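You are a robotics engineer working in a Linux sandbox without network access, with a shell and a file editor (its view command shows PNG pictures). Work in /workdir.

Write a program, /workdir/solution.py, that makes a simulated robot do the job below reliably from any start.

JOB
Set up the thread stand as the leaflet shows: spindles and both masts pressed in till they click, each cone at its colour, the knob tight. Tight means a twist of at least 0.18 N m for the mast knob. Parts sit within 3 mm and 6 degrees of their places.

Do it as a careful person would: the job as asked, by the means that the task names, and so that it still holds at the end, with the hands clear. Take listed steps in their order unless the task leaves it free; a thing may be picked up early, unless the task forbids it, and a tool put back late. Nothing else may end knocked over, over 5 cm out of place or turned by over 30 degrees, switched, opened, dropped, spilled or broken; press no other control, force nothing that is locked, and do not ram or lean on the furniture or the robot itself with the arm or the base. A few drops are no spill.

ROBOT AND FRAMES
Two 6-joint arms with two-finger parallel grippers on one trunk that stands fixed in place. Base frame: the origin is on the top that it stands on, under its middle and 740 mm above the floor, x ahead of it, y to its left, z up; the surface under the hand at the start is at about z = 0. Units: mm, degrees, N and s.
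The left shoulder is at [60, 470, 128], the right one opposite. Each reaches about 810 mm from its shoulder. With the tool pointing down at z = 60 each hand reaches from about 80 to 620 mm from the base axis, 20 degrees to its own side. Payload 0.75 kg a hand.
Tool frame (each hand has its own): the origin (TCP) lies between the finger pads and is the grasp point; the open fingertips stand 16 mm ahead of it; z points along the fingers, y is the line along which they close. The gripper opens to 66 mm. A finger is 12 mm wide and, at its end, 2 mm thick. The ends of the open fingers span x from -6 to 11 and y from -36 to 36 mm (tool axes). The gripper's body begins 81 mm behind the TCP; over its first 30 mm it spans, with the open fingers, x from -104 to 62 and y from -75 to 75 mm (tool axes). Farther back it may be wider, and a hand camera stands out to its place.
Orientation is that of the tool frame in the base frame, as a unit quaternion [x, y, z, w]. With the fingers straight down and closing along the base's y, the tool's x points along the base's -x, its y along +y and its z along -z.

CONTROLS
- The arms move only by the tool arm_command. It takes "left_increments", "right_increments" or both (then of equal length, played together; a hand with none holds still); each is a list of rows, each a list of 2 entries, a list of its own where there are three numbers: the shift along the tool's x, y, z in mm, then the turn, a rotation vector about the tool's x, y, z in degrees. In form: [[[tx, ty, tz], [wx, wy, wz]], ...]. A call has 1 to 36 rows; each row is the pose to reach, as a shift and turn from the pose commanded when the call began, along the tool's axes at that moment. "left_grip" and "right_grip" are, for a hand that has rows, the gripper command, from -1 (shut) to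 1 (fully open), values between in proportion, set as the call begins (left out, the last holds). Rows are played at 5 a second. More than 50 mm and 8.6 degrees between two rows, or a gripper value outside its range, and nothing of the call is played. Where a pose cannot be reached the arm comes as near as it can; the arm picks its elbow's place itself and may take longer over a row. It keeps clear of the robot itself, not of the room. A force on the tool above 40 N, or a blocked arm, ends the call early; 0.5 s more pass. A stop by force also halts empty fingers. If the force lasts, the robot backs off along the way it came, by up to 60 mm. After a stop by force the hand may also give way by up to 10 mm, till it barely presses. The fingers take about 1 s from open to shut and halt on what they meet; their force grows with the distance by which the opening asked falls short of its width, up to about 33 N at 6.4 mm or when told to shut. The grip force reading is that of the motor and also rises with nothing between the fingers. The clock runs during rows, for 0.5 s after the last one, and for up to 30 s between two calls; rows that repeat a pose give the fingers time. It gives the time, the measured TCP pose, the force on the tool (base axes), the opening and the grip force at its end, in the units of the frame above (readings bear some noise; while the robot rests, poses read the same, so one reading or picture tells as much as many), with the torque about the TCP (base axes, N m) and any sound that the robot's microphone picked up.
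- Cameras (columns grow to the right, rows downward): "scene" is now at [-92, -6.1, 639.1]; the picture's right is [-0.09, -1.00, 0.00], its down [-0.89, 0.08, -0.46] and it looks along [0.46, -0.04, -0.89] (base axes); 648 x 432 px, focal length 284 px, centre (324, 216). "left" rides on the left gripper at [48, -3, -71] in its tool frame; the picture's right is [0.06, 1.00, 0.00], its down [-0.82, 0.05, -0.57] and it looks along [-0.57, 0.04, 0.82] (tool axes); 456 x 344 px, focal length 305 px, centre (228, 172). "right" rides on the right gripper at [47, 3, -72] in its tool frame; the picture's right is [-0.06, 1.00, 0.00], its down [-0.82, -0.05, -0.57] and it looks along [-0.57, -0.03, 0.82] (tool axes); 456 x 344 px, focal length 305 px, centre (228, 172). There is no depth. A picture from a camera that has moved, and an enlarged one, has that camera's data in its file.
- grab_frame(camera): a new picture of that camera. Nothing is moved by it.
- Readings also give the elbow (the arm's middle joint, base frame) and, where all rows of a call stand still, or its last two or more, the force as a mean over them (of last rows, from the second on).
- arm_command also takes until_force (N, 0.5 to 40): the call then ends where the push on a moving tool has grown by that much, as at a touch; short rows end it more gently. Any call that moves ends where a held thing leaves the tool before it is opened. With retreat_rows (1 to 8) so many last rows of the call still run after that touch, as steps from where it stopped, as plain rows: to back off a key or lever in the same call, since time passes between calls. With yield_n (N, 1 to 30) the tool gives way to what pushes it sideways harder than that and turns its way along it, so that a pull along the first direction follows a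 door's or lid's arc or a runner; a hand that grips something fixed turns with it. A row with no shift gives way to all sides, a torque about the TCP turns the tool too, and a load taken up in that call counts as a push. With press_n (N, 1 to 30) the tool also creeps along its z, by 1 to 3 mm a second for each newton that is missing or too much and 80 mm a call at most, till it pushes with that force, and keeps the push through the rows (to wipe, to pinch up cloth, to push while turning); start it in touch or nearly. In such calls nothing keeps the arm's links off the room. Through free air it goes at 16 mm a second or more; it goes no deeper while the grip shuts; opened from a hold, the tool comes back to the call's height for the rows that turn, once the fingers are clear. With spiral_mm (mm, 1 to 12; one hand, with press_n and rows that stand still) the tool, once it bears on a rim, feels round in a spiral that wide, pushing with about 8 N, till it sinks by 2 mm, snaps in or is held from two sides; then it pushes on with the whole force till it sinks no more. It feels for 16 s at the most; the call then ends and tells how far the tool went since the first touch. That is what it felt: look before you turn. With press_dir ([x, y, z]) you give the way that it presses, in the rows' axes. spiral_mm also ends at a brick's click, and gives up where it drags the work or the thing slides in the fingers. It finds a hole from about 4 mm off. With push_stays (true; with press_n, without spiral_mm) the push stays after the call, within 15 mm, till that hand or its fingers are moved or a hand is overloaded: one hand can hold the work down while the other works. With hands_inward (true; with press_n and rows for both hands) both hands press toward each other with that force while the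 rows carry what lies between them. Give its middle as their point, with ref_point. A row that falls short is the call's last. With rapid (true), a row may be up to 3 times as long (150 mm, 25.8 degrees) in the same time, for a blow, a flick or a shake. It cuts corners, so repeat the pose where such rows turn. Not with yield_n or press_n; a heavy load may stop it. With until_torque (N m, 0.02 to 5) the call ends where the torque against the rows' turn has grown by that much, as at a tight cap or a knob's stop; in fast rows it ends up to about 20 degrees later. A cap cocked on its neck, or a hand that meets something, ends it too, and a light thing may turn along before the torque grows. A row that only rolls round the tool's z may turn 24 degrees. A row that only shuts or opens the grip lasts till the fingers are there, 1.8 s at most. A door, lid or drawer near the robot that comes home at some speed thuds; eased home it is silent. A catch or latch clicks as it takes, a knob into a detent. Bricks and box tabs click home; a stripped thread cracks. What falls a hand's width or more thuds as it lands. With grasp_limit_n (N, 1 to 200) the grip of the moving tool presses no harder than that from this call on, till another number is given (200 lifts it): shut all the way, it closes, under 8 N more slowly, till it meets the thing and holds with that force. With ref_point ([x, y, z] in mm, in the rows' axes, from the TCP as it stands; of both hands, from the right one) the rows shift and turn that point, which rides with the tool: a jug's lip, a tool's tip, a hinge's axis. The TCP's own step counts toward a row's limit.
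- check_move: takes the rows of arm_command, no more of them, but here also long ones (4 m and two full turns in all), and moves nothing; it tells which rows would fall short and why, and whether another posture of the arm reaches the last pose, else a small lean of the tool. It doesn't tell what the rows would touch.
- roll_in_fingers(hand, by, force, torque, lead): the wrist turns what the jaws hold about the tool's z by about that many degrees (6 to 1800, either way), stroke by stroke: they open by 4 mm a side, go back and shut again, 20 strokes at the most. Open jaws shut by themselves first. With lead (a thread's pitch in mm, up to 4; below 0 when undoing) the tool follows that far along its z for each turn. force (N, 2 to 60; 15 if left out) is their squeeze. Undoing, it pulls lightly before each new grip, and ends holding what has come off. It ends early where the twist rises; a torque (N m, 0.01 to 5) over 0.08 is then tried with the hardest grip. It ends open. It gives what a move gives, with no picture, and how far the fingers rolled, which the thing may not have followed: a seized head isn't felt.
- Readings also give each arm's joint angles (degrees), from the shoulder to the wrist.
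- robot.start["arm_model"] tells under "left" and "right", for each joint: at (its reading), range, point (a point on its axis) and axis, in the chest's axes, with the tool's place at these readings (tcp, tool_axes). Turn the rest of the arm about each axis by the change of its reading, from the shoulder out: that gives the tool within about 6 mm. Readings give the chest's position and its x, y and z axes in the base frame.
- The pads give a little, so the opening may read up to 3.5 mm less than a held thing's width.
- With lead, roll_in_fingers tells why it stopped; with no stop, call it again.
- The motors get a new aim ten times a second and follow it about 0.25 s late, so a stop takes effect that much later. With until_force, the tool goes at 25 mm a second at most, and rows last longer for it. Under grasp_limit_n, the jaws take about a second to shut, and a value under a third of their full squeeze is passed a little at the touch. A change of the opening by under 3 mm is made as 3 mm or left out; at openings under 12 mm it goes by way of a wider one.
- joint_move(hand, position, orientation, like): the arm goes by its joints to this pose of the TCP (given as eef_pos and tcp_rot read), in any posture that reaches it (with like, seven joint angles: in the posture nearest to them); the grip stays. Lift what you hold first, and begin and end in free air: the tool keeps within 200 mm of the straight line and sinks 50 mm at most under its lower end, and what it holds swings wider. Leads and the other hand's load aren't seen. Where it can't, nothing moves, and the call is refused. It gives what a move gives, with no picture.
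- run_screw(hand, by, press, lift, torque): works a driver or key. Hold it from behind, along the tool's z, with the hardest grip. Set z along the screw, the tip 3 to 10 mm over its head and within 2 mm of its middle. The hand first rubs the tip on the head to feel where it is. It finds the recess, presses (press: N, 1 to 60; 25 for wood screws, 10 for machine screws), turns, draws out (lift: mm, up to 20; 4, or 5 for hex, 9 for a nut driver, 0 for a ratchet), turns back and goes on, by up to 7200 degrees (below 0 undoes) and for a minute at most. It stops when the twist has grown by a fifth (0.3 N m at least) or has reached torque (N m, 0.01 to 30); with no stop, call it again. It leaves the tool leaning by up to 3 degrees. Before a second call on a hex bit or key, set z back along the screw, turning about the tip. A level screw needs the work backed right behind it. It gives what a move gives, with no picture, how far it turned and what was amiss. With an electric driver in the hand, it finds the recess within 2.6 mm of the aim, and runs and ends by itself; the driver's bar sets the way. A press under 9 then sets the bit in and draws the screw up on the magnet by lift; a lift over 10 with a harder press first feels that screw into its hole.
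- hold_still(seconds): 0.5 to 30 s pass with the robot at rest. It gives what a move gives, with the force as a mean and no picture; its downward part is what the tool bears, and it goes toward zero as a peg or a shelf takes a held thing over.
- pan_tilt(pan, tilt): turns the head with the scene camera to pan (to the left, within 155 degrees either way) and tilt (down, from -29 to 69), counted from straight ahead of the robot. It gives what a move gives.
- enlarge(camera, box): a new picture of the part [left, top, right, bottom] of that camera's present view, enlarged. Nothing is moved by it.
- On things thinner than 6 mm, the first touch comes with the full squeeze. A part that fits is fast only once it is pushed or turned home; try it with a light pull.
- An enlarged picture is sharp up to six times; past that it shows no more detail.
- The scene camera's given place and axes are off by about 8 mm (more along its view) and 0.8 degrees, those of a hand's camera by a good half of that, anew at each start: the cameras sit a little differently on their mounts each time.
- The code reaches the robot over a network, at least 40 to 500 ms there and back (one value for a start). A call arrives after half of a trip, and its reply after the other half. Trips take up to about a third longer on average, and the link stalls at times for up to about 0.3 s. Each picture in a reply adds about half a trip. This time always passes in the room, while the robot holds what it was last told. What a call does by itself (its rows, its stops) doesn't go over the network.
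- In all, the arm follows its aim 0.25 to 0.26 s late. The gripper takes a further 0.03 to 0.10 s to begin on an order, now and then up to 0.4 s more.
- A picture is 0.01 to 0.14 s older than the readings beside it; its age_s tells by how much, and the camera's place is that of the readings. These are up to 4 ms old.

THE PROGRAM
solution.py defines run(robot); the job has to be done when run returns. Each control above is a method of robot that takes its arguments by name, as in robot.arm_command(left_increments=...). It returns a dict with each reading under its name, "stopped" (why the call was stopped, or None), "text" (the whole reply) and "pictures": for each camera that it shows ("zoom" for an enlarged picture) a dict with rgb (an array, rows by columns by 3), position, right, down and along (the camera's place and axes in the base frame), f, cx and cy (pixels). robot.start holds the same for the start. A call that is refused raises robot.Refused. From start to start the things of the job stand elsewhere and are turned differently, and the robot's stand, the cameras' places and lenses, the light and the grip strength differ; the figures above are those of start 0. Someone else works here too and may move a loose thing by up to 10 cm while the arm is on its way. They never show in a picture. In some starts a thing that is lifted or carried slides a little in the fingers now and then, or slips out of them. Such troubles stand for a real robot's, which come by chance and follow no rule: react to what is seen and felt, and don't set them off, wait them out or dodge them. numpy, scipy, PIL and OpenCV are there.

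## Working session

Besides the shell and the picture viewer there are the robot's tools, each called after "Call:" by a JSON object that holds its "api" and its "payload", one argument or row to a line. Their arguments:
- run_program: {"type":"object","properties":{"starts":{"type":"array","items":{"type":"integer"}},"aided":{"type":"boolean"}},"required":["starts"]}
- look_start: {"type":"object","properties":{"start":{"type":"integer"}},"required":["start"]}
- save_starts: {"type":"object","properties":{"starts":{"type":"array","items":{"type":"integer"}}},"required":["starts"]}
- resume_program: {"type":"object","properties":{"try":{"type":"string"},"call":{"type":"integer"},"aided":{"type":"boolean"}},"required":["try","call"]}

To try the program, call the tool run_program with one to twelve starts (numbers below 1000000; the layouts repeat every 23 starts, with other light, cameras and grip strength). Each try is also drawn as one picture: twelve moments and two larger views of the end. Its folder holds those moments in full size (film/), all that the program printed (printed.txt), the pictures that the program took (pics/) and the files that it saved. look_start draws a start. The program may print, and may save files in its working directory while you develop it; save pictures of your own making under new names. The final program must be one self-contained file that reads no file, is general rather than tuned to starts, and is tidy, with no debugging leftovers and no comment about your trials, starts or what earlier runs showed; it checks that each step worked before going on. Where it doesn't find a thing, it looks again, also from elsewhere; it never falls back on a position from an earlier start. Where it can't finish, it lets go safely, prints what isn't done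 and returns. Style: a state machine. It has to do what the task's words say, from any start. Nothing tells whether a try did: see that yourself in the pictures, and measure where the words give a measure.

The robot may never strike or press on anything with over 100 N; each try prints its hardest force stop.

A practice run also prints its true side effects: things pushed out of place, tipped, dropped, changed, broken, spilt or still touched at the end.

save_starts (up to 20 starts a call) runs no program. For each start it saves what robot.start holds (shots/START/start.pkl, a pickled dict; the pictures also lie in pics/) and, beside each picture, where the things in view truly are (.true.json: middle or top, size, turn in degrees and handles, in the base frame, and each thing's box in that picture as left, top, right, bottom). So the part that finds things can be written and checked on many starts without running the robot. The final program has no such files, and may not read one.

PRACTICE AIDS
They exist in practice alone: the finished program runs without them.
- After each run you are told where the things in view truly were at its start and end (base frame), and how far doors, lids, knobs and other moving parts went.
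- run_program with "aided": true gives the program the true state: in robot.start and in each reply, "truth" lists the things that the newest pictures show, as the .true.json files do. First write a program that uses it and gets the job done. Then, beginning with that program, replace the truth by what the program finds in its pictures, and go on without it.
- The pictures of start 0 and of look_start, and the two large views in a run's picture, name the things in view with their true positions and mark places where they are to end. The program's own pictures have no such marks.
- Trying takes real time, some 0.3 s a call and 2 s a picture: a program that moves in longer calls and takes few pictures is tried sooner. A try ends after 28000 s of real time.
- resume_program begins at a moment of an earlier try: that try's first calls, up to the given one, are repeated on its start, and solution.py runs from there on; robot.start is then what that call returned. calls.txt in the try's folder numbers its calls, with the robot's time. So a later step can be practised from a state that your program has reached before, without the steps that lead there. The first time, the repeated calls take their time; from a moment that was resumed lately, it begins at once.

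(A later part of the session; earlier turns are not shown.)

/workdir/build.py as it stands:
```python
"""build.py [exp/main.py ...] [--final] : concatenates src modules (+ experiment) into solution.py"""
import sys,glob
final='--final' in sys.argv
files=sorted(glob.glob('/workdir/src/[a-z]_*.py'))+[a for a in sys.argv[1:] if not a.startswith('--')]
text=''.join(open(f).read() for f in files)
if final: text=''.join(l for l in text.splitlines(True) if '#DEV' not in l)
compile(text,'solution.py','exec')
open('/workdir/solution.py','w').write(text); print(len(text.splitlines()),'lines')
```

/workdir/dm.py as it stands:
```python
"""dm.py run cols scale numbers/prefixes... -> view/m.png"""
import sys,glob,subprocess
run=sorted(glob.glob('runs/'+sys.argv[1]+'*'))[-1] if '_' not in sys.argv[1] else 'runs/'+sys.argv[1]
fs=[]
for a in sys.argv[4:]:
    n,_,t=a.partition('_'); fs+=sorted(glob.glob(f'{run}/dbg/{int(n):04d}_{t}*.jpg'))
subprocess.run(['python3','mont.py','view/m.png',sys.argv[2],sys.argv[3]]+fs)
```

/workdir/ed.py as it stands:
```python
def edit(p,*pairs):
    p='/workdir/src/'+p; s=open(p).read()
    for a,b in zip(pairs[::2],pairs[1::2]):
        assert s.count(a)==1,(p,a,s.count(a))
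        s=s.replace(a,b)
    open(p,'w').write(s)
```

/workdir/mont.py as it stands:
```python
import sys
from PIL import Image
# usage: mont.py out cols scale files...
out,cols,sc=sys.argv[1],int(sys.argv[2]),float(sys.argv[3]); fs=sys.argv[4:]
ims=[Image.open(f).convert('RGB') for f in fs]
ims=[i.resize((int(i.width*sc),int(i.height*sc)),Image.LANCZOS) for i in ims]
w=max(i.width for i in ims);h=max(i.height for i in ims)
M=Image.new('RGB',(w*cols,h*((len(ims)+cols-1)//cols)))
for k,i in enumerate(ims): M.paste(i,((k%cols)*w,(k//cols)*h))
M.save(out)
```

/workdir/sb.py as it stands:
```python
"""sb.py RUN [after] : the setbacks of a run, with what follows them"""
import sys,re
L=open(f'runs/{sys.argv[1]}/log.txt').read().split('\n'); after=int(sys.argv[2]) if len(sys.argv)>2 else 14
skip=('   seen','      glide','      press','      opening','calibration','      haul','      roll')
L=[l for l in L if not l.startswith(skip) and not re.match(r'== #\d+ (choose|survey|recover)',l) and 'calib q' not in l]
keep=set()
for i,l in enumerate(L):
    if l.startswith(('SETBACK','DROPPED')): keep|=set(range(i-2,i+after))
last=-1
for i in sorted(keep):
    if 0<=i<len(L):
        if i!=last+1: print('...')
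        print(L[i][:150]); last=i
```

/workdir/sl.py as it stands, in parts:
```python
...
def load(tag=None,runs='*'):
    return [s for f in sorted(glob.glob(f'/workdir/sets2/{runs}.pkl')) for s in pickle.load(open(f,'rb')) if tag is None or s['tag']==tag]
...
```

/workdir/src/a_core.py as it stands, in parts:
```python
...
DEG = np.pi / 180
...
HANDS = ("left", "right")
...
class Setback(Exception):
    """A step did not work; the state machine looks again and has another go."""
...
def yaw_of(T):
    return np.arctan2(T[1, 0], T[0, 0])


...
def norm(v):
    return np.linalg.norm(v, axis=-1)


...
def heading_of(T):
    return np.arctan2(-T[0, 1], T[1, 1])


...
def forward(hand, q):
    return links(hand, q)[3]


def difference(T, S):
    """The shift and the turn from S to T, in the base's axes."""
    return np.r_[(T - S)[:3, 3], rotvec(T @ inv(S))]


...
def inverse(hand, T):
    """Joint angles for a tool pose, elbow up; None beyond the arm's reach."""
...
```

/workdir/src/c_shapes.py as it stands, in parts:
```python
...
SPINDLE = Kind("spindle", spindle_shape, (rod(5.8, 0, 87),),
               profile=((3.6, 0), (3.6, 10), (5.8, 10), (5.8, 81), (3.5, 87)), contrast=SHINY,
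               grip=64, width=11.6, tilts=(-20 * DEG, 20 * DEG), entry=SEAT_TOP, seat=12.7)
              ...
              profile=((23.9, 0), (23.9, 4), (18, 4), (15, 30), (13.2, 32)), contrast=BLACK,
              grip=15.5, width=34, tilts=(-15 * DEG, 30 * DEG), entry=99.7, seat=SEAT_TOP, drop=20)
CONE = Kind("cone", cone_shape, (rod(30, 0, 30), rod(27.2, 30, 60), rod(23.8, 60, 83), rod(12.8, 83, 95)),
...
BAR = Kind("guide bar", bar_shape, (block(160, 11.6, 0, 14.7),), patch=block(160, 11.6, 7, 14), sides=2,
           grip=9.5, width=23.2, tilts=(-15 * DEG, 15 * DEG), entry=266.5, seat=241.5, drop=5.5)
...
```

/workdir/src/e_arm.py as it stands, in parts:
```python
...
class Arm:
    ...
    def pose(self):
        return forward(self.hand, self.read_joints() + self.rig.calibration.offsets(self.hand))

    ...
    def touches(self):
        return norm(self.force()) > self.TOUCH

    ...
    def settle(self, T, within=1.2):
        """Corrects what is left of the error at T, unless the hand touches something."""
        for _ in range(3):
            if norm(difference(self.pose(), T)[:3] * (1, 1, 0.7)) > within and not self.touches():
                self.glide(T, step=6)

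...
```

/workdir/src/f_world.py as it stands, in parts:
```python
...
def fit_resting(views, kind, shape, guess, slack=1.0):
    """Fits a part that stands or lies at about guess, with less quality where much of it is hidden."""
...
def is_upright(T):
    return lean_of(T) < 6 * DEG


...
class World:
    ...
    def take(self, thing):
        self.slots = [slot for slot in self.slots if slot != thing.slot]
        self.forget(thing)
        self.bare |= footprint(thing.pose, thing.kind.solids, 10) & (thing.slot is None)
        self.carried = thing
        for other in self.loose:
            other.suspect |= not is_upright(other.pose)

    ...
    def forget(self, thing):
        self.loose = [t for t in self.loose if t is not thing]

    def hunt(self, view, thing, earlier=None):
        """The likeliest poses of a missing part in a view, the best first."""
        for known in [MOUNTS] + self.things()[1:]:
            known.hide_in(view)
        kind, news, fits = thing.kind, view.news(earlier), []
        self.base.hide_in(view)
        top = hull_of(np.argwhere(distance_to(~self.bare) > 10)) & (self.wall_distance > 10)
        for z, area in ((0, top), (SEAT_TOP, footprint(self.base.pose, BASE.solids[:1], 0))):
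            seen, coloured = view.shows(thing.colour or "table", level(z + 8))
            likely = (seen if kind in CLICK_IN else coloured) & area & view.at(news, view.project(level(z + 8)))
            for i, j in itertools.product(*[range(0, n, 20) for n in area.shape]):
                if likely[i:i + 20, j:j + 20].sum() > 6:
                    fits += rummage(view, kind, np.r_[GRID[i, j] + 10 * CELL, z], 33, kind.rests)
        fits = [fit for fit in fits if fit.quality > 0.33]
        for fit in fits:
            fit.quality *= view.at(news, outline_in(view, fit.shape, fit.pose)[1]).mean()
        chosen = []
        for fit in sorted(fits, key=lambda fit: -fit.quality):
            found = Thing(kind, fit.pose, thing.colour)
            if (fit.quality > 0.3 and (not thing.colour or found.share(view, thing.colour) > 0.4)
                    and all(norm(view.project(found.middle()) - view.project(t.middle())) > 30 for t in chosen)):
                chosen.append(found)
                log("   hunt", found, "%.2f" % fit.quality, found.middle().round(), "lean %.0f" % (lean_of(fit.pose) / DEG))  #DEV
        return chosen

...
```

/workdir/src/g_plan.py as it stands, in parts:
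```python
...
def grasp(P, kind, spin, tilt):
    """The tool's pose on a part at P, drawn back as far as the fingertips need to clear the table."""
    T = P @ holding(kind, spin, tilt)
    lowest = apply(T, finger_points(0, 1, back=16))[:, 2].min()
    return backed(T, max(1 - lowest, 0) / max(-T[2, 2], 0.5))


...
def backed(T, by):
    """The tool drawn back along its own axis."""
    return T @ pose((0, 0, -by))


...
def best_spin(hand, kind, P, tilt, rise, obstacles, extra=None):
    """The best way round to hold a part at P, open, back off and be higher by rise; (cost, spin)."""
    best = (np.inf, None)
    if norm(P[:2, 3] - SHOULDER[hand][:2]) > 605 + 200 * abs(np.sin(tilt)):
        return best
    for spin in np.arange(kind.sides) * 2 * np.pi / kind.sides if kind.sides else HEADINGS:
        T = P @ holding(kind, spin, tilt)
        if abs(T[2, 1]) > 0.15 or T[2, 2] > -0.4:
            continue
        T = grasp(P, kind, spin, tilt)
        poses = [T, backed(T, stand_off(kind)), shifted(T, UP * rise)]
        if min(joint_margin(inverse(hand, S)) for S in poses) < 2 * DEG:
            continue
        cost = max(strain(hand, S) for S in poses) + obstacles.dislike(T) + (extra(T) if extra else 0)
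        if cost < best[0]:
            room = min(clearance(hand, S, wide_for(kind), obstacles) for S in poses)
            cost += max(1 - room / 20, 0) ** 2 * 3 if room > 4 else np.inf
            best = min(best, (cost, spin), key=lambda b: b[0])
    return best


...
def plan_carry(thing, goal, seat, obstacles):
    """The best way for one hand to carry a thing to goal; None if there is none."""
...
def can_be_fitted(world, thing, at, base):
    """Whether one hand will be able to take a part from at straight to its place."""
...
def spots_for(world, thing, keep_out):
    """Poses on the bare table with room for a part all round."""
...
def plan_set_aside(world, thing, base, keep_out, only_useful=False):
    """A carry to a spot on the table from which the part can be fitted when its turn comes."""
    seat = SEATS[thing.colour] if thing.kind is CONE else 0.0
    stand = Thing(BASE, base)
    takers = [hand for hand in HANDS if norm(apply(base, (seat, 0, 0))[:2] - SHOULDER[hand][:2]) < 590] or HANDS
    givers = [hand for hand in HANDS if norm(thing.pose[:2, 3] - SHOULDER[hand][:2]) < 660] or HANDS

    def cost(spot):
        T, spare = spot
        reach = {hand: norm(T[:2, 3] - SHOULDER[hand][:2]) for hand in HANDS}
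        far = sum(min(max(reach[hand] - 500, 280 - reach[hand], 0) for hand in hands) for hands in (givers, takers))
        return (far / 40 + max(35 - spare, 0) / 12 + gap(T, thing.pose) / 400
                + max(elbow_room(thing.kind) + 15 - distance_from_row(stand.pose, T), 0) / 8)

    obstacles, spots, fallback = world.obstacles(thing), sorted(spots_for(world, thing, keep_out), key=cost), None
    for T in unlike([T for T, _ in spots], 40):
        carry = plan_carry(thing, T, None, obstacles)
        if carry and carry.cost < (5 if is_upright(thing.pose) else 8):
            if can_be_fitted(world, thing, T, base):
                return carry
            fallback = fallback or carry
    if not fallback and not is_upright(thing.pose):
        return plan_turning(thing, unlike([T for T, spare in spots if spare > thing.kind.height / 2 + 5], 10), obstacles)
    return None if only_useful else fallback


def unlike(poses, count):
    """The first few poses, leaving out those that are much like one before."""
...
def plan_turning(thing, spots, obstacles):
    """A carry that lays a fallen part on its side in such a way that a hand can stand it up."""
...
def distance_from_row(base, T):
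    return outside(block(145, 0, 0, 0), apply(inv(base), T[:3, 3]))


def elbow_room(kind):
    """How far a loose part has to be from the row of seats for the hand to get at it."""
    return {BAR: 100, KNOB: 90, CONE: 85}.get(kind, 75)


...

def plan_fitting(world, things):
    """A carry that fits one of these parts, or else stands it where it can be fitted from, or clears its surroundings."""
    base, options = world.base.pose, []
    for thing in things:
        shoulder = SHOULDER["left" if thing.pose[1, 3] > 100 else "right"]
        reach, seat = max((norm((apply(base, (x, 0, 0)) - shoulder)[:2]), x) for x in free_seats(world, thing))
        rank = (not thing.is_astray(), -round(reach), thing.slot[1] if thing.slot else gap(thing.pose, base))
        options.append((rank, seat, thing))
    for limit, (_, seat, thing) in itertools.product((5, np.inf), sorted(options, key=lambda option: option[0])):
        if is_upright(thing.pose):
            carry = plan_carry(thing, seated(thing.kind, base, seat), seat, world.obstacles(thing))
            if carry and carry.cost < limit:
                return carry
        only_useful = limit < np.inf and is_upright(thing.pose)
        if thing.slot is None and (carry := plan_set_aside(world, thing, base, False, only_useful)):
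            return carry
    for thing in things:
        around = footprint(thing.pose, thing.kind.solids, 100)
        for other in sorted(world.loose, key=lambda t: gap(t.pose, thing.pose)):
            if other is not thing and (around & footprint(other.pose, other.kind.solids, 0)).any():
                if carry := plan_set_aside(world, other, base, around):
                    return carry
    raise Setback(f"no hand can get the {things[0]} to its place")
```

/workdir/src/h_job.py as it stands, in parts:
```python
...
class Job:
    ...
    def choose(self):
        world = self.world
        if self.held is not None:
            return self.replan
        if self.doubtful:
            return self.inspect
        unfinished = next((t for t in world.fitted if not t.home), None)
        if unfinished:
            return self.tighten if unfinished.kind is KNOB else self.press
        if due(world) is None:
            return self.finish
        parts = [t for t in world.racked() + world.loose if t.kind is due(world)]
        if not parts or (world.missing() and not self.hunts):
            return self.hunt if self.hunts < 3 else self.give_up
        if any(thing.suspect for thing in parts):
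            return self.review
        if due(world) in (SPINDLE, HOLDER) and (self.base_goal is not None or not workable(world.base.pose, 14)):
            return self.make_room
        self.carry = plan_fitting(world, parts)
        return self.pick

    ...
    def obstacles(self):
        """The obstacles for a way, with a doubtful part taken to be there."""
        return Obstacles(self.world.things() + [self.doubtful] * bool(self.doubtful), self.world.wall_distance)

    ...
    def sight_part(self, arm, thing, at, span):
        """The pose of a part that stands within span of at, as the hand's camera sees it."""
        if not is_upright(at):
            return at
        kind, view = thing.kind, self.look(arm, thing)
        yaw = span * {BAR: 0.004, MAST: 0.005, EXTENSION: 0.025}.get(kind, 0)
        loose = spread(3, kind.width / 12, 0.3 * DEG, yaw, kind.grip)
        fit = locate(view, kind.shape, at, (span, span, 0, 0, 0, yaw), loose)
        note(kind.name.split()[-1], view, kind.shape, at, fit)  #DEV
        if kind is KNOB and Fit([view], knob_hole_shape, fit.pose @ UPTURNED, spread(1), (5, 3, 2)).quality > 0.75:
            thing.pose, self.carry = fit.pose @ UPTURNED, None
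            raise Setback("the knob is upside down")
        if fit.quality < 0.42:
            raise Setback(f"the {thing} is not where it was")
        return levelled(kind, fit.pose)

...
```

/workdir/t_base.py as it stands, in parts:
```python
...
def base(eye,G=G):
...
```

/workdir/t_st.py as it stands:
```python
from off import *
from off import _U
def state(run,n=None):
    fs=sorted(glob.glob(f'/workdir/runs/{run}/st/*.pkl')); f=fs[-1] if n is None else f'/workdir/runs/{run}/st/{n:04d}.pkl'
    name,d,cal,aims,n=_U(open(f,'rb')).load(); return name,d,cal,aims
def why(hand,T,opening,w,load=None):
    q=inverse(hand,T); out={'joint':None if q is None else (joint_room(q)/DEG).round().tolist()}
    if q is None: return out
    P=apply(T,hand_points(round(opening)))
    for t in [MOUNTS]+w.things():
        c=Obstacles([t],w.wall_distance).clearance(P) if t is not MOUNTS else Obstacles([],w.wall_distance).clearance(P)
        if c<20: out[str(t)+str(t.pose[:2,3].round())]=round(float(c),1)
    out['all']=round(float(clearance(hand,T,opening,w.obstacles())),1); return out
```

View /workdir/runs/037_start114/film.png

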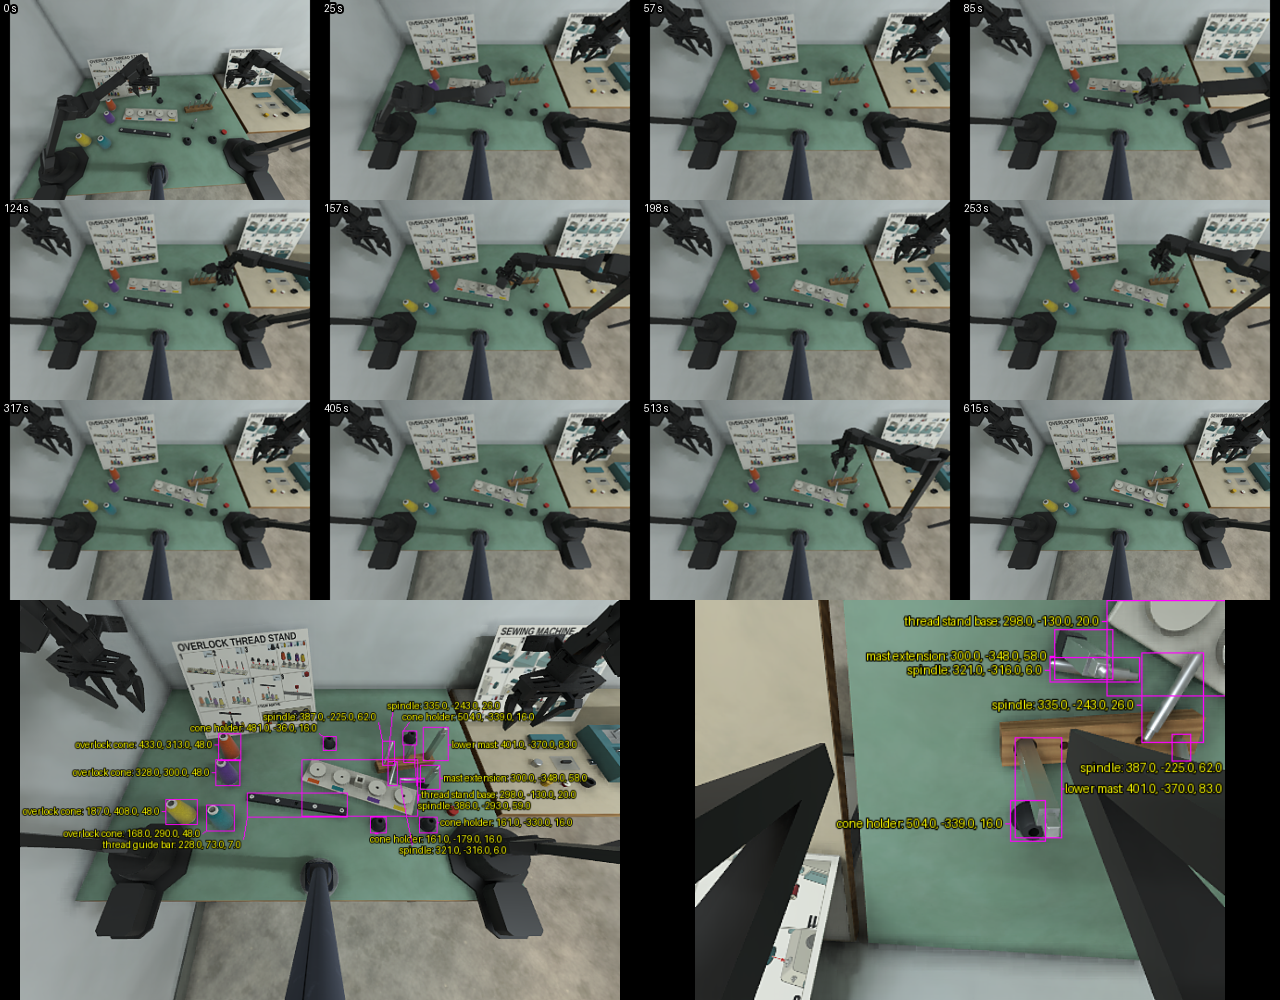

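```bash
cd /workdir && sed -n '105,112p' runs/037_start114/calls.txt | cut -c1-400; cat > exp/look.py <<'EOF'


def run(robot):
    r = robot.enlarge(camera="scene", box=[350, 120, 470, 220])
    cv2.imwrite("a.png", r["pictures"]["zoom"]["rgb"][..., ::-1])
    r = robot.grab_frame(camera="right")
    cv2.imwrite("b.png", r["pictures"]["right"]["rgb"][..., ::-1])
    print(r["right_eef_pos"], r["right_wrist_force"])
EOF
python3 build.py exp/look.py
```

```text
105 256.6 s grab_frame
106 258.4 s arm_command
107 259.6 s arm_command
108 261.7 s arm_command
109 264.5 s arm_command
110 266.2 s arm_command
111 267.9 s arm_command
112 269.9 s arm_command
2529 lines
```

Call:
{"api": "resume_program", "payload": {
  "try": "037_start114",
  "call": 109
}}

```text
start 114: the program crashed; ended at 266 s after 2 calls; force stops 0; side effects: spindle is still touched; picture: runs/038_start114/film.png
truly, at the start (base frame, mm): thread stand base middle [357.0, 36.0, 20.0], turned -96.0 degrees; cone holder middle [481.0, -36.0, 16.0], turned -12.0 degrees; overlock cone middle [433.0, 313.0, 48.0], turned -38.0 degrees; cone holder middle [161.0, -330.0, 16.0], turned -1.0 degrees; overlock cone middle [168.0, 290.0, 48.0], turned 119.0 degrees; cone holder middle [161.0, -179.0, 16.0], turned 166.0 degrees; overlock cone middle [328.0, 300.0, 48.0], turned 93.0 degrees; cone holder middle [504.0, -339.0, 16.0], turned -119.0 degrees; overlock cone middle [187.0, 408.0, 48.0], turned 140.0 degrees; thread guide bar middle [228.0, 73.0, 7.0], turned -100.0 degrees; spindle middle [382.0, -229.0, 59.0], turned -84.0 degrees; spindle middle [386.0, -267.0, 59.0], turned -84.0 degrees; spindle middle [390.0, -305.0, 59.0], turned -84.0 degrees; spindle middle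 [395.0, -343.0, 59.0], turned -84.0 degrees; lower mast middle [399.0, -382.0, 83.0], turned -84.0 degrees; mast extension middle [248.0, -232.0, 58.0], turned -116.0 degrees
truly, at the end (base frame, mm): thread stand base middle [298.0, -130.0, 20.0], turned -111.0 degrees; cone holder middle [481.0, -36.0, 16.0], turned -12.0 degrees; overlock cone middle [433.0, 313.0, 48.0], turned -38.0 degrees; cone holder middle [161.0, -330.0, 16.0], turned -1.0 degrees; overlock cone middle [168.0, 290.0, 48.0], turned 119.0 degrees; cone holder middle [161.0, -179.0, 16.0], turned 166.0 degrees; overlock cone middle [328.0, 300.0, 48.0], turned 93.0 degrees; cone holder middle [504.0, -339.0, 16.0], turned -119.0 degrees; overlock cone middle [187.0, 408.0, 48.0], turned 140.0 degrees; thread guide bar middle [228.0, 73.0, 7.0], turned -100.0 degrees; spindle middle [381.0, -229.0, 94.0], turned -84.0 degrees; spindle middle [385.0, -268.0, 59.0], turned -83.0 degrees; spindle middle [390.0, -306.0, 59.0], turned -83.0 degrees; spindle middle [394.0, -343.0, 59.0], turned -83.0 degrees; lower mast middle [399.0, -383.0, 83.0], turned -83.0 degrees; mast extension middle [308.0, -349.0, 58.0], turned 179.0 degrees
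Traceback (most recent call last):
  File "solution.py", line 2529, in run
    print(r["right_eef_pos"], r["right_wrist_force"])
          ~^^^^^^^^^^^^^^^^^
KeyError: 'right_eef_pos'
```

Call:
{"api": "resume_program", "payload": {
  "try": "037_start114",
  "call": 110
}}

```text
start 114: the program crashed; ended at 267 s after 2 calls; force stops 0; side effects: none; picture: runs/039_start114/film.png
truly, at the start (base frame, mm): thread stand base middle [357.0, 36.0, 20.0], turned -96.0 degrees; cone holder middle [481.0, -36.0, 16.0], turned -12.0 degrees; overlock cone middle [433.0, 313.0, 48.0], turned -38.0 degrees; cone holder middle [161.0, -330.0, 16.0], turned -1.0 degrees; overlock cone middle [168.0, 290.0, 48.0], turned 119.0 degrees; cone holder middle [161.0, -179.0, 16.0], turned 166.0 degrees; overlock cone middle [328.0, 300.0, 48.0], turned 93.0 degrees; cone holder middle [504.0, -339.0, 16.0], turned -119.0 degrees; overlock cone middle [187.0, 408.0, 48.0], turned 140.0 degrees; thread guide bar middle [228.0, 73.0, 7.0], turned -100.0 degrees; spindle middle [382.0, -229.0, 59.0], turned -84.0 degrees; spindle middle [386.0, -267.0, 59.0], turned -84.0 degrees; spindle middle [390.0, -305.0, 59.0], turned -84.0 degrees; spindle middle [395.0, -343.0, 59.0], turned -84.0 degrees; lower mast middle [399.0, -382.0, 83.0], turned -84.0 degrees; mast extension middle [248.0, -232.0, 58.0], turned -116.0 degrees
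truly, at the end (base frame, mm): thread stand base middle [298.0, -130.0, 20.0], turned -111.0 degrees; cone holder middle [481.0, -36.0, 16.0], turned -12.0 degrees; overlock cone middle [433.0, 313.0, 48.0], turned -38.0 degrees; cone holder middle [161.0, -330.0, 16.0], turned -1.0 degrees; overlock cone middle [168.0, 290.0, 48.0], turned 119.0 degrees; cone holder middle [161.0, -179.0, 16.0], turned 166.0 degrees; overlock cone middle [328.0, 300.0, 48.0], turned 93.0 degrees; cone holder middle [504.0, -339.0, 16.0], turned -119.0 degrees; overlock cone middle [187.0, 408.0, 48.0], turned 140.0 degrees; thread guide bar middle [228.0, 73.0, 7.0], turned -100.0 degrees; spindle middle [387.0, -225.0, 62.0], turned -122.0 degrees; spindle middle [335.0, -243.0, 26.0], turned -97.0 degrees; spindle middle [386.0, -293.0, 59.0], turned -97.0 degrees; spindle middle [321.0, -316.0, 6.0], turned 178.0 degrees; lower mast middle [401.0, -370.0, 83.0], turned -83.0 degrees; mast extension middle [300.0, -348.0, 58.0], turned 177.0 degrees
Traceback (most recent call last):
  File "solution.py", line 2529, in run
    print(r["right_eef_pos"], r["right_wrist_force"])
          ~^^^^^^^^^^^^^^^^^
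KeyError: 'right_eef_pos'
```

```bash
cd /workdir && python3 - <<'EOF'
from off import *
tr=pickle.load(open('runs/037_start114/trace.pkl','rb'))
for hand,aim,aims,q,F,stopped,op,call in tr:
    if 109<=call<=113:
        print(call,hand,'q->',forward(hand,q)[:3,3],F[:3],op,bool(stopped))
        if call==110:
            for a in aims[:9]: print('     ',forward(hand,a)[:3,3], round(heading_of(forward(hand,a))/DEG))
EOF
ls runs | tail -2; python3 mont.py view/m.png 4 1 runs/038_start114/a.png runs/038_start114/b.png runs/039_start114/a.png runs/039_start114/b.png
```

```text
109 right q-> [ 385.79 -235.5   121.48] [0.4, 0.3, -2.5] 10.8 False
110 right q-> [ 384.92 -235.32  191.48] [-0.4, 0.2, -2.7] 0.0 True
      [ 387.71 -234.09  147.5 ] -53
      [ 387.05 -234.72  167.43] -53
      [ 386.22 -235.46  192.09] -53
      [ 385.53 -236.05  212.04] -53
      [ 385.26 -236.26  219.66] -53
      [ 384.19 -234.05  220.33] -53
      [ 387.17 -226.49  205.48] -51
      [ 386.29 -219.29  205.4 ] -48
      [ 385.13 -209.52  205.31] -44
111 right q-> [ 384.87 -235.38  192.22] [2.2, 2.1, 0.9] 0.0 False
112 right q-> [ 384.9  -235.17  192.46] [2.0, 1.0, -1.2] 30.1 False
113 right q-> [ 294.01 -458.89  290.35] [1.4, -0.1, -1.9] 30.1 False
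038_start114
039_start114
```

```bash
cd /workdir && for s in 104 102 99; do echo "=== $s"; python3 sb.py 037_start$s 5 | cut -c1-150; done; grep "seen knob" runs/037_start109/log.txt | head -3; cat > /tmp/t.py <<'EOF'
import sys; sys.path.insert(0,'/workdir')
from t_st import *
name,d,cal,aims=state('037_start113'); w=d['world']
bar=[t for t in w.loose if t.kind is BAR][0]; print(bar.pose[:3,3],yaw_of(bar.pose)/DEG, w.base.pose[:3,3],yaw_of(w.base.pose)/DEG, distance_from_row(w.base.pose,bar.pose))
for hand in HANDS:
  for spin in (0,np.pi):
    for tilt in (0,10,-15):
        T=grasp(bar.pose,BAR,spin,tilt*DEG); print(hand,spin,tilt,why(hand,T,43,w), 'up',why(hand,backed(T,33),43,w)['all'] if inverse(hand,backed(T,33)) is not None else None)
EOF
python3 /tmp/t.py
```

```text
=== 104
...
   #454 mast q=0.56 n=43 d [ 0.8 -3.4  0.3 -0.1  0.  -0.5] at [ 352.1 -429.5    4.3]
   #456 mast q=0.41 n=33 d [-0.9  0.   0.  -0.   0.  -0. ] at [ 352.1 -428.7    4.3]
SETBACK pick the lower mast is not where it was
== #465 pick t=817
pick lower mast [ 353.75 -429.1     4.  ] lean 0 to 0.0 [272.   -95.98  12.  ] lean 0 right tilt 0 0 cost 0.1
   #467 mast q=0.86 n=61 d [-2.3 -1.6  0.8 -0.   0.1 -0.3] at [ 351.6 -431.     4.8]
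   #469 mast q=0.82 n=59 d [-0.1  0.2 -1.3 -0.1  0.1  0.3] at [ 351.7 -430.7    3.4]
=== 102
...
pick orange cone [403.39 299.9    0.  ] lean 0 to -145.0 [323.99  -8.26  26.  ] lean 0 left tilt 10 10 cost 0.4
   #436 cone q=0.00 n=0 d [0. 0. 0. 0. 0. 0.] at [403.4 299.9   0. ]
SETBACK pick the orange cone is not where it was
== #445 pick t=822
pick orange cone [353.02 232.34   0.  ] lean 0 to -145.0 [323.99  -8.26  26.  ] lean 0 left tilt 10 10 cost 0.4
   #447 cone q=0.93 n=86 d [-0.2 -0.7  0.1 -0.1  0.1 -0. ] at [352.5 231.9   0.1]
   #449 cone q=0.85 n=82 d [-0.4  0.1  0.1 -0.1  0.   0. ] at [352.3 232.2   0.2]
=== 99
...
   #93 base q=0.75 n=60 d [-0.1 -3.3 -0.   0.  -0.   0.6] at [337.9 -75.    0. ]
      #101 arm_command ['stopped in row 2 (right hand): the held thing left the tool; the commanded pose is now the measured one']
SETBACK haul the right arm was stopped: stopped in row 2 (right hand): the held thing left the tool; the commanded pose is now the measured one
base 0.90402144 0.97236244748075 [245.99 -43.97   0.  ] 1.952380952380952 0.0
== #111 calibrate t=210
== #124 make_room t=246
== #124 haul t=246
...
pick knob [ 288.93 -458.97    0.  ] lean 0 to 0.0 [250.21 -65.64 261.  ] lean 0 right tilt 10 10 cost 0.7
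   #524 knob q=0.00 n=0 d [0. 0. 0. 0. 0. 0.] at [ 288.9 -459.     0. ]
SETBACK pick the knob is not where it was
== #533 pick t=994
pick knob [ 243.23 -390.81    0.  ] lean 0 to 0.0 [250.21 -65.64 261.  ] lean 0 right tilt -15 -15 cost 0.8
   #535 knob q=0.86 n=52 d [-0.  -1.8 -0.4  0.   0.   0. ] at [ 244.5 -392.1   -0.4]
   #537 knob q=0.86 n=53 d [ 0.  -0.2 -0.1  0.   0.   0. ] at [ 244.7 -392.2   -0.5]
   seen knob red []
   seen knob red []
   seen knob red []
[225.98  34.13   0.  ] 89.92163965405207 [ 323.52 -115.86    0.  ] -87.04718617786459 90.21831558104434
left 0 0 {'joint': [81.0, 36.0, 65.0, 120.0, 50.0, 4.0, 53.0], 'base[ 324. -116.]': 9.7, 'guide bar[226.  34.]': 8.4, 'orange cone[316.  29.]': 3.4, 'all': 3.4} up 11.7
left 0 10 {'joint': [79.0, 30.0, 54.0, 117.0, 44.0, 1.0, 58.0], 'base[ 324. -116.]': 10.0, 'guide bar[226.  34.]': 8.4, 'orange cone[316.  29.]': 3.3, 'all': 3.3} up 12.0
left 0 -15 {'joint': [84.0, 44.0, 65.0, 111.0, 29.0, 13.0, 47.0], 'base[ 324. -116.]': 8.8, 'guide bar[226.  34.]': 8.4, 'orange cone[316.  29.]': 3.5, 'all': 3.5} up 14.2
left 3.141592653589793 0 {'joint': [81.0, 36.0, 63.0, 120.0, 50.0, 142.0, 54.0], 'base[ 324. -116.]': 9.7, 'guide bar[226.  34.]': 8.4, 'orange cone[316.  29.]': 3.5, 'all': 3.5} up 11.5
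left 3.141592653589793 10 {'joint': [82.0, 41.0, 71.0, 115.0, 37.0, 137.0, 50.0], 'base[ 324. -116.]': 8.9, 'guide bar[226.  34.]': 8.4, 'orange cone[316.  29.]': 3.3, 'all': 3.3} up 13.0
left 3.141592653589793 -15 {'joint': [79.0, 26.0, 47.0, 115.0, 37.0, 145.0, 63.0], 'base[ 324. -116.]': 9.8, 'guide bar[226.  34.]': 8.4, 'orange cone[316.  29.]': 3.6, 'all': 3.6} up 12.9
right 0 0 {'joint': [78.0, 23.0, 41.0, 120.0, 47.0, 145.0, 71.0], 'base[ 324. -116.]': 9.7, 'guide bar[226.  34.]': 8.4, 'orange cone[316.  29.]': 3.4, 'all': 3.4} up 11.7
right 0 10 {'joint': [79.0, 30.0, 54.0, 116.0, 45.0, 142.0, 64.0], 'base[ 324. -116.]': 10.0, 'guide bar[226.  34.]': 8.4, 'orange cone[316.  29.]': 3.3, 'all': 3.3} up 12.0
right 0 -15 {'joint': [77.0, 8.0, 13.0, 116.0, 21.0, 146.0, 87.0], 'base[ 324. -116.]': 8.8, 'guide bar[226.  34.]': 8.4, 'orange cone[316.  29.]': 3.5, 'all': 3.5} up -100.0
right 3.141592653589793 0 {'joint': [78.0, 24.0, 43.0, 120.0, 48.0, 1.0, 70.0], 'base[ 324. -116.]': 9.7, 'guide bar[226.  34.]': 8.4, 'orange cone[316.  29.]': 3.5, 'all': 3.5} up 11.5
right 3.141592653589793 10 {'joint': [77.0, 16.0, 27.0, 117.0, 32.0, -0.0, 78.0], 'base[ 324. -116.]': 8.9, 'guide bar[226.  34.]': 8.4, 'orange cone[316.  29.]': 3.3, 'all': -100.0} up -100.0
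right 3.141592653589793 -15 {'joint': [80.0, 34.0, 61.0, 113.0, 37.0, 7.0, 60.0], 'base[ 324. -116.]': 9.8, 'guide bar[226.  34.]': 8.4, 'orange cone[316.  29.]': 3.6, 'all': 3.6} up 12.9
```

```bash
cd /workdir && cat t_up.py; python3 dm.py 037_start104 3 0.9 454 456 467
```

```text
"""offline: how often can a fallen part be stood up?"""
from t_plan import *
random=np.random.default_rng(int(sys.argv[1]))
for n in range(int(sys.argv[2])):
    s=int(random.integers(23)); w=load(s)
    try: m=plan_move(w)
    except Setback: continue
    for th in m.in_the_way: th.pose=plan_set_aside(w,th,m.end,m.swept()).goal
    w.bare|=footprint(w.base.pose,BASE.solids,15); w.move_base(m.end)
    for kind in (SPINDLE,HOLDER,CONE,MAST,EXTENSION,KNOB,'up'):
        rest=UPTURNED if kind=='up' else kind.lying; kind=KNOB if kind=='up' else kind
        w.fitted=[Thing(k,seated(k,w.base.pose,x),seat=x) for k in ORDER[:ORDER.index(kind)] for x in seats_for(k)]
        src=[t for t in w.racked()+w.loose if t.kind is kind]
        if not src: continue
        keep=list(w.loose),list(w.slots)
        w.loose=[t for t in w.loose if ORDER.index(t.kind)>=ORDER.index(kind)]; w.slots=[x for x in w.slots if ORDER.index(x[0])>=ORDER.index(kind)]
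        th=src[random.integers(len(src))]; w.take(th); w.carried=None; p0=th.pose[:2,3]; th.slot=None
        for _ in range(200):
            u=random.uniform(0.1,1); p=p0*(1-u)+w.base.pose[:2,3]*u+random.normal(0,50,2)
            th.pose=flat(*p,random.uniform(0,6.28))@rest
            if w.obstacles().clearance(apply(th.pose,kind.skin))>0 and -550<p[1] and p[0]>-20: break
        room=w.obstacles().clearance(apply(th.pose,kind.skin)); w.put(th); out=[]; t0=time.time(); at=dict(PARK); mid=th.middle()
        try:
            for step in range(5):
                c=plan_fitting(w,[th]); k=c.thing.kind
                out.append(('fit' if c.seat is not None else 'clear' if c.thing is not th else 'up' if is_upright(c.goal) else 'lay')+f'{c.hand[0].upper()}{c.pick_tilt/DEG:.0f}({c.cost:.1f})')
                G=grasp(c.thing.pose,k,c.pick_spin,c.pick_tilt); find_route(c.hand,at[c.hand],backed(G,stand_off(k)),wide_for(k),w.obstacles())
                D=grasp(c.goal,k,c.place_spin,c.tilt); r=find_route(c.hand,shifted(G,UP*c.rise_at_pick()),shifted(D,UP*c.rise_at_goal()),k.width,w.obstacles(c.thing),apply(inv(holding(k,0,c.tilt)),k.skin))
                at=dict(PARK); at[c.hand]=backed(D,stand_off(k)-8); c.thing.pose=c.goal
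                if c.seat is not None: break
        except Setback as e: out.append('FAIL '+str(e))
        print(s,kind.name,mid.round(),'room %.0f'%room,'%.0fs'%(time.time()-t0),*out,flush=True)
        w.loose,w.slots=[t for t in keep[0] if t is not th],keep[1]
        if kind is KNOB: w.loose.append(th); th.pose=flat(*p0)
```

View /workdir/view/m.png

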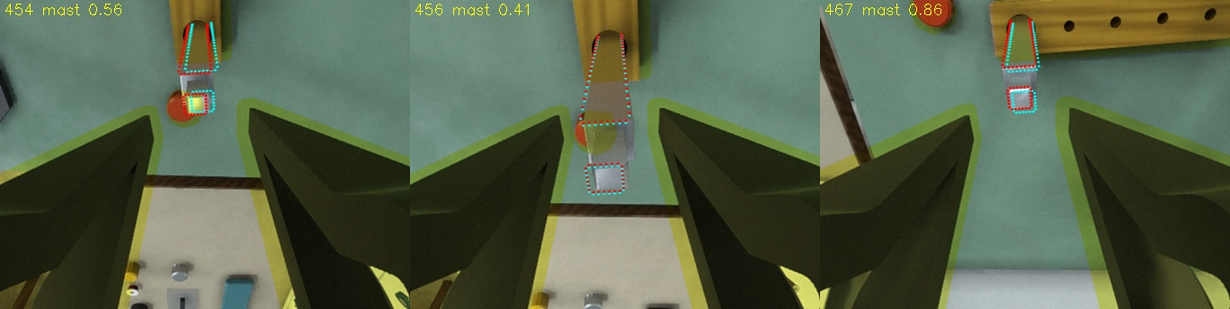

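```bash
cd /workdir && cat > /tmp/e5.py <<'EOF'
import sys; sys.path.insert(0,'/workdir')
from ed import edit
edit('h_job.py','''        if fit.quality < 0.42:
            raise Setback(f"the {thing} is not where it was")''','''        if fit.quality < (0.42 if span > 4 else 0.3):
            raise Setback(f"the {thing} is not where it was")''')
edit('e_arm.py','''        for _ in range(3):
            if norm(difference(self.pose(), T)[:3] * (1, 1, 0.7)) > within and not self.touches():''','''        for allowed in np.array([1, 1, 1, 2, 2]) * within:
            if norm(difference(self.pose(), T)[:3] * (1, 1, 0.7)) > allowed and not self.touches():''')
edit('c_shapes.py','grip=15.5, width=34,','grip=18, width=33.5,')
edit('f_world.py','''        self.slots = [slot for slot in self.slots if slot != thing.slot]
        self.forget(thing)
''','''        self.forget(thing)
''','''        self.loose = [t for t in self.loose if t is not thing]

''','''        self.slots = [slot for slot in self.slots if slot != thing.slot]
        self.loose = [t for t in self.loose if t is not thing]

''','''        fits = [fit for fit in fits if fit.quality > 0.33]
''','''        fits += [fit_resting([view], kind, kind.shape, self.rack.pose @ pose((x, 0, z)))
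                 for owner, x, z in RACK_SLOTS if owner is kind and (owner, x, z) not in self.slots]
        fits = [fit for fit in fits if fit.quality > 0.33]
''')
EOF
python3 /tmp/e5.py; grep -n "forget" src/*.py; cat t_plan.py | head -30; (timeout 560 python3 t_up.py 1 14 > u1.txt 2>&1 &  timeout 560 python3 t_up.py 2 14 > u2.txt 2>&1; wait); cat u1.txt u2.txt | wc -l; grep -h FAIL u1.txt u2.txt | cut -c1-150
```

```text
src/f_world.py:193:        self.forget(thing)
src/f_world.py:271:    def forget(self, thing):
src/h_job.py:293:            self.world.forget(carry.thing)
src/h_job.py:419:        """Finds a loose part's pose from close by, from two sides; forgets the part if it is not there."""
src/h_job.py:421:        world.forget(thing)
src/h_job.py:424:        world.forget(thing)
src/h_job.py:436:        world.forget(found)
from t_col import *
import off,time,sys
off.LOG=open('/dev/null','w')
def world_of(s):
    if s in S: v=mosaic(s)
    else: v=View(start(s)['pictures']['scene'],'scene'); v=View({**start(s)['pictures']['scene'],'rgb':cv2.resize(v.rgb,None,fx=3,fy=3,interpolation=cv2.INTER_CUBIC),'f':v.f*3,'cx':972,'cy':648},'scene')
    w=World()
    tr=truth(s);P=lambda t:flat(*t['centre'][:2],t['yaw']*DEG)
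    by=lambda n:[t for t in tr if t['name'].endswith(n)]
    w.base=Thing(BASE,P(by('base')[0])@pose((0,3.5,0)),'white'); w.rack=Thing(RACK,P(by('lower mast')[0])@pose((-77,0,0)),'wood'); w.slots=list(RACK_SLOTS)
    w.bare=v.shows('table',level(0))[1];w.find_walls(v);w.find_loose(v)
    if s not in S: w.bare|=(GRID[...,0]>380)&(GRID[...,0]<730)&(GRID[...,1]<0)&(GRID[...,1]>-540)&v.shows('black',level(0))[1]
    old=w.loose;cols=list(SEATS);w.loose=[t for t in old if t.kind is KNOB]
    for k in (HOLDER,BAR,EXTENSION): w.loose+=[Thing(k,P(t),'black') for t in by(k.name)]
    cones=by('overlock cone')
    for t in old:
        if t.kind is CONE and cones:
            c=min(cones,key=lambda c:gap(P(c),t.pose));cones.remove(c);cols.remove(t.colour);w.loose.append(Thing(CONE,P(c),t.colour))
    w.loose+=[Thing(CONE,P(c),k) for c,k in zip(cones,cols)]
    if s not in S:
        w.wall_distance=np.maximum(w.wall_distance,0)
    return w
def picture(w,move=None,extra=()):
    img=np.dstack([w.bare*120,w.bare*160,w.bare*120]).astype('u1');img[w.wall_distance==0]=(255,255,255)
    if move and move.poses: img[move.swept()]=(200,200,120); img[footprint(move.end,BASE.solids,0)]=(0,120,255)
    for th in w.things():
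        m=footprint(th.pose,th.kind.solids,0)
        if th.kind is BASE: m=m&(distance_to(~m)<5)
        img[m]=(255,0,0) if move and th in move.in_the_way else (40,40,40)
    for k,T in extra: img[footprint(T,k.solids,0)]=(255,0,255)
133
8 lower mast [ 339. -256.    8.] room 4 13s clearR0(0.0) FAIL no hand can get the lower mast to its place
21 mast extension [ 380. -285.    9.] room 5 12s FAIL no hand can get the mast extension to its place
22 spindle [ 334. -248.    6.] room 21 13s FAIL no hand can get the spindle to its place
22 lower mast [ 355. -182.    8.] room 8 8s FAIL no hand can get the lower mast to its place
17 spindle [ 339. -203.    6.] room 16 11s FAIL no hand can get the spindle to its place
17 lower mast [ 348. -312.    8.] room 3 26s clearR0(0.0) FAIL no hand can get the lower mast to its place
8 cone [189. 427.  25.] room 2 6s clearL0(0.0) FAIL no hand can get the yellow cone to its place
17 lower mast [ 445. -252.    8.] room 8 9s FAIL no hand can get the lower mast to its place
9 spindle [ 451. -195.    6.] room 3 21s clearR0(1.2) FAIL no hand can get the spindle to its place
9 lower mast [ 362. -362.    8.] room 6 41s clearR-15(1.3) clearR-15(0.3) clearR0(1.1) FAIL no hand can get the lower mast to its place
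22 cone holder [ 205. -123.   19.] room 2 47s clearR-15(0.3) clearR0(1.6) FAIL no hand can get the cone holder to its place
22 knob [ 175. -389.   15.] room 22 4s FAIL no hand can get the knob to its place
16 spindle [ 348. -195.    6.] room 3 36s clearR0(0.0) clearR0(0.0) FAIL no hand can get the spindle to its place
```

```bash
cd /workdir && cat > /tmp/e6.py <<'EOF'
import sys; sys.path.insert(0,'/workdir')
from ed import edit
edit('g_plan.py','''** 2 * 3 if room > 4 else np.inf''','''** 2 * 3 + (0 if room > 4 else 5 if room > 0.5 else np.inf)''',
'''    obstacles, spots, fallback = world.obstacles(thing), sorted(spots_for(world, thing, keep_out), key=cost), None
    for T in unlike([T for T, _ in spots], 40):
        carry = plan_carry(thing, T, None, obstacles)
        if carry and carry.cost < (5 if is_upright(thing.pose) else 8):
            if can_be_fitted(world, thing, T, base):
                return carry
            fallback = fallback or carry
    if not fallback and not is_upright(thing.pose):
        return plan_turning(thing, unlike([T for T, spare in spots if spare > thing.kind.height / 2 + 5], 10), obstacles)
    return None if only_useful else fallback
''','''    obstacles, spots = world.obstacles(thing), sorted(spots_for(world, thing, keep_out), key=cost)
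    limit, options = 5 if is_upright(thing.pose) else 8, []
    for T in unlike([T for T, _ in spots], 40):
        if carry := plan_carry(thing, T, None, obstacles):
            useful = can_be_fitted(world, thing, T, base)
            if useful and carry.cost < limit:
                return carry
            options.append((max(carry.cost, limit) + 2 * (not useful), carry))
    cost, fallback = min(options, key=lambda option: option[0], default=(np.inf, None))
    if cost > limit + 2 and not is_upright(thing.pose):
        roomy = unlike([T for T, spare in spots if spare > thing.kind.height / 2 + 5], 10)
        return plan_turning(thing, roomy, obstacles) or fallback
    return None if only_useful else fallback
''','''def plan_fitting(world, things):
''','''def plan_clearing(world):
    """A carry that takes a waiting part from beside the base, where the parts before it would shut it in."""
    base = world.base.pose
    for thing in world.loose:
        if (is_upright(thing.pose) and distance_from_row(base, thing.pose) < elbow_room(thing.kind) + 10
                and not can_be_fitted(world, thing, thing.pose, base)):
            if carry := plan_set_aside(world, thing, base, False, only_useful=True):
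                return carry
    return None


def plan_fitting(world, things):
''')
edit('h_job.py','''        self.carry = plan_fitting(world, parts)
''','''        self.carry = (None if world.fitted else plan_clearing(world)) or plan_fitting(world, parts)
''')
EOF
python3 /tmp/e6.py; python3 build.py; cat > /tmp/t.py <<'EOF'
import sys,time; sys.path.insert(0,'/workdir')
from t_st import *
name,d,cal,aims=state('037_start113'); w=d['world']
bar=[t for t in w.loose if t.kind is BAR][0]
c=plan_fitting(w,[bar]); print(c.hand,c.cost,c.seat)
for r in sorted(glob.glob('runs/037_*')):
    for f in sorted(glob.glob(r+'/st/*.pkl')):
        name,d,cal,aims=state(r[5:],int(f[-8:-4]))
        if name=='pick' and d['carry'].thing.kind is SPINDLE:
            t=time.time(); c=plan_clearing(d['world']); print(r,c and (str(c.thing),c.thing.pose[:2,3],c.goal[:2,3],c.cost),'%.1fs'%(time.time()-t)); break
EOF
python3 /tmp/t.py; cp runs/037_start114/st/0112.pkl resume.pkl
```

```text
2537 lines
right 7.657637598003202 0.0
runs/037_start100 None 0.0s
runs/037_start102 None 0.0s
runs/037_start103 None 0.0s
runs/037_start104 None 0.0s
runs/037_start105 None 0.0s
runs/037_start108 None 0.4s
runs/037_start110 None 0.0s
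runs/037_start112 None 0.0s
runs/037_start113 ('guide bar', array([226.01,  34.11]), array([195.,   0.]), np.float64(1.4152062886010555)) 0.3s
runs/037_start114 None 0.0s
runs/037_start99 None 0.0s
```

Call:
{"api": "resume_program", "payload": {
  "try": "037_start114",
  "call": 112
}}

```text
start 114: the program ran to its end; ended at 1862 s after 455 calls; force stops 0; side effects: none; picture: runs/040_start114/film.png
truly, at the start (base frame, mm): thread stand base middle [357.0, 36.0, 20.0], turned -96.0 degrees; cone holder middle [481.0, -36.0, 16.0], turned -12.0 degrees; overlock cone middle [433.0, 313.0, 48.0], turned -38.0 degrees; cone holder middle [161.0, -330.0, 16.0], turned -1.0 degrees; overlock cone middle [168.0, 290.0, 48.0], turned 119.0 degrees; cone holder middle [161.0, -179.0, 16.0], turned 166.0 degrees; overlock cone middle [328.0, 300.0, 48.0], turned 93.0 degrees; cone holder middle [504.0, -339.0, 16.0], turned -119.0 degrees; overlock cone middle [187.0, 408.0, 48.0], turned 140.0 degrees; thread guide bar middle [228.0, 73.0, 7.0], turned -100.0 degrees; spindle middle [382.0, -229.0, 59.0], turned -84.0 degrees; spindle middle [386.0, -267.0, 59.0], turned -84.0 degrees; spindle middle [390.0, -305.0, 59.0], turned -84.0 degrees; spindle middle [395.0, -343.0, 59.0], turned -84.0 degrees; lower mast middle [399.0, -382.0, 83.0], turned -84.0 degrees; mast extension middle [248.0, -232.0, 58.0], turned -116.0 degrees
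truly, at the end (base frame, mm): thread stand base middle [298.0, -130.0, 20.0], turned -111.0 degrees; cone holder middle [432.0, -140.0, 16.0], turned -26.0 degrees; overlock cone middle [378.0, 204.0, 48.0], turned -53.0 degrees; cone holder middle [161.0, -330.0, 16.0], turned -1.0 degrees; overlock cone middle [168.0, 290.0, 48.0], turned 119.0 degrees; cone holder middle [161.0, -179.0, 16.0], turned 166.0 degrees; overlock cone middle [328.0, 300.0, 48.0], turned 93.0 degrees; cone holder middle [504.0, -339.0, 16.0], turned -119.0 degrees; overlock cone middle [187.0, 408.0, 48.0], turned 140.0 degrees; thread guide bar middle [228.0, 73.0, 7.0], turned -100.0 degrees; spindle middle [387.0, -225.0, 62.0], turned -121.0 degrees; spindle middle [335.0, -243.0, 26.0], turned -97.0 degrees; spindle middle [352.0, 5.0, 56.0], turned -8.0 degrees; spindle middle [321.0, -316.0, 6.0], turned 178.0 degrees; lower mast middle [401.0, -370.0, 83.0], turned -83.0 degrees; mast extension middle [300.0, -348.0, 58.0], turned 177.0 degrees
pick: the spindle is not where it was
pick: the spindle is not where it was
choose: no hand can get the spindle to its place
choose: no hand can get the spindle to its place
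choose: no hand can get the spindle to its place
choose: no hand can get the spindle to its place
choose: no hand can get the spindle to its place
choose: no hand can get the spindle to its place
choose: no hand can get the spindle to its place
choose: no hand can get the spindle to its place
Not done: 3 x spindle, 4 x cone holder, 4 x cone, 1 x lower mast, 1 x mast extension, 1 x guide bar, 1 x knob
```

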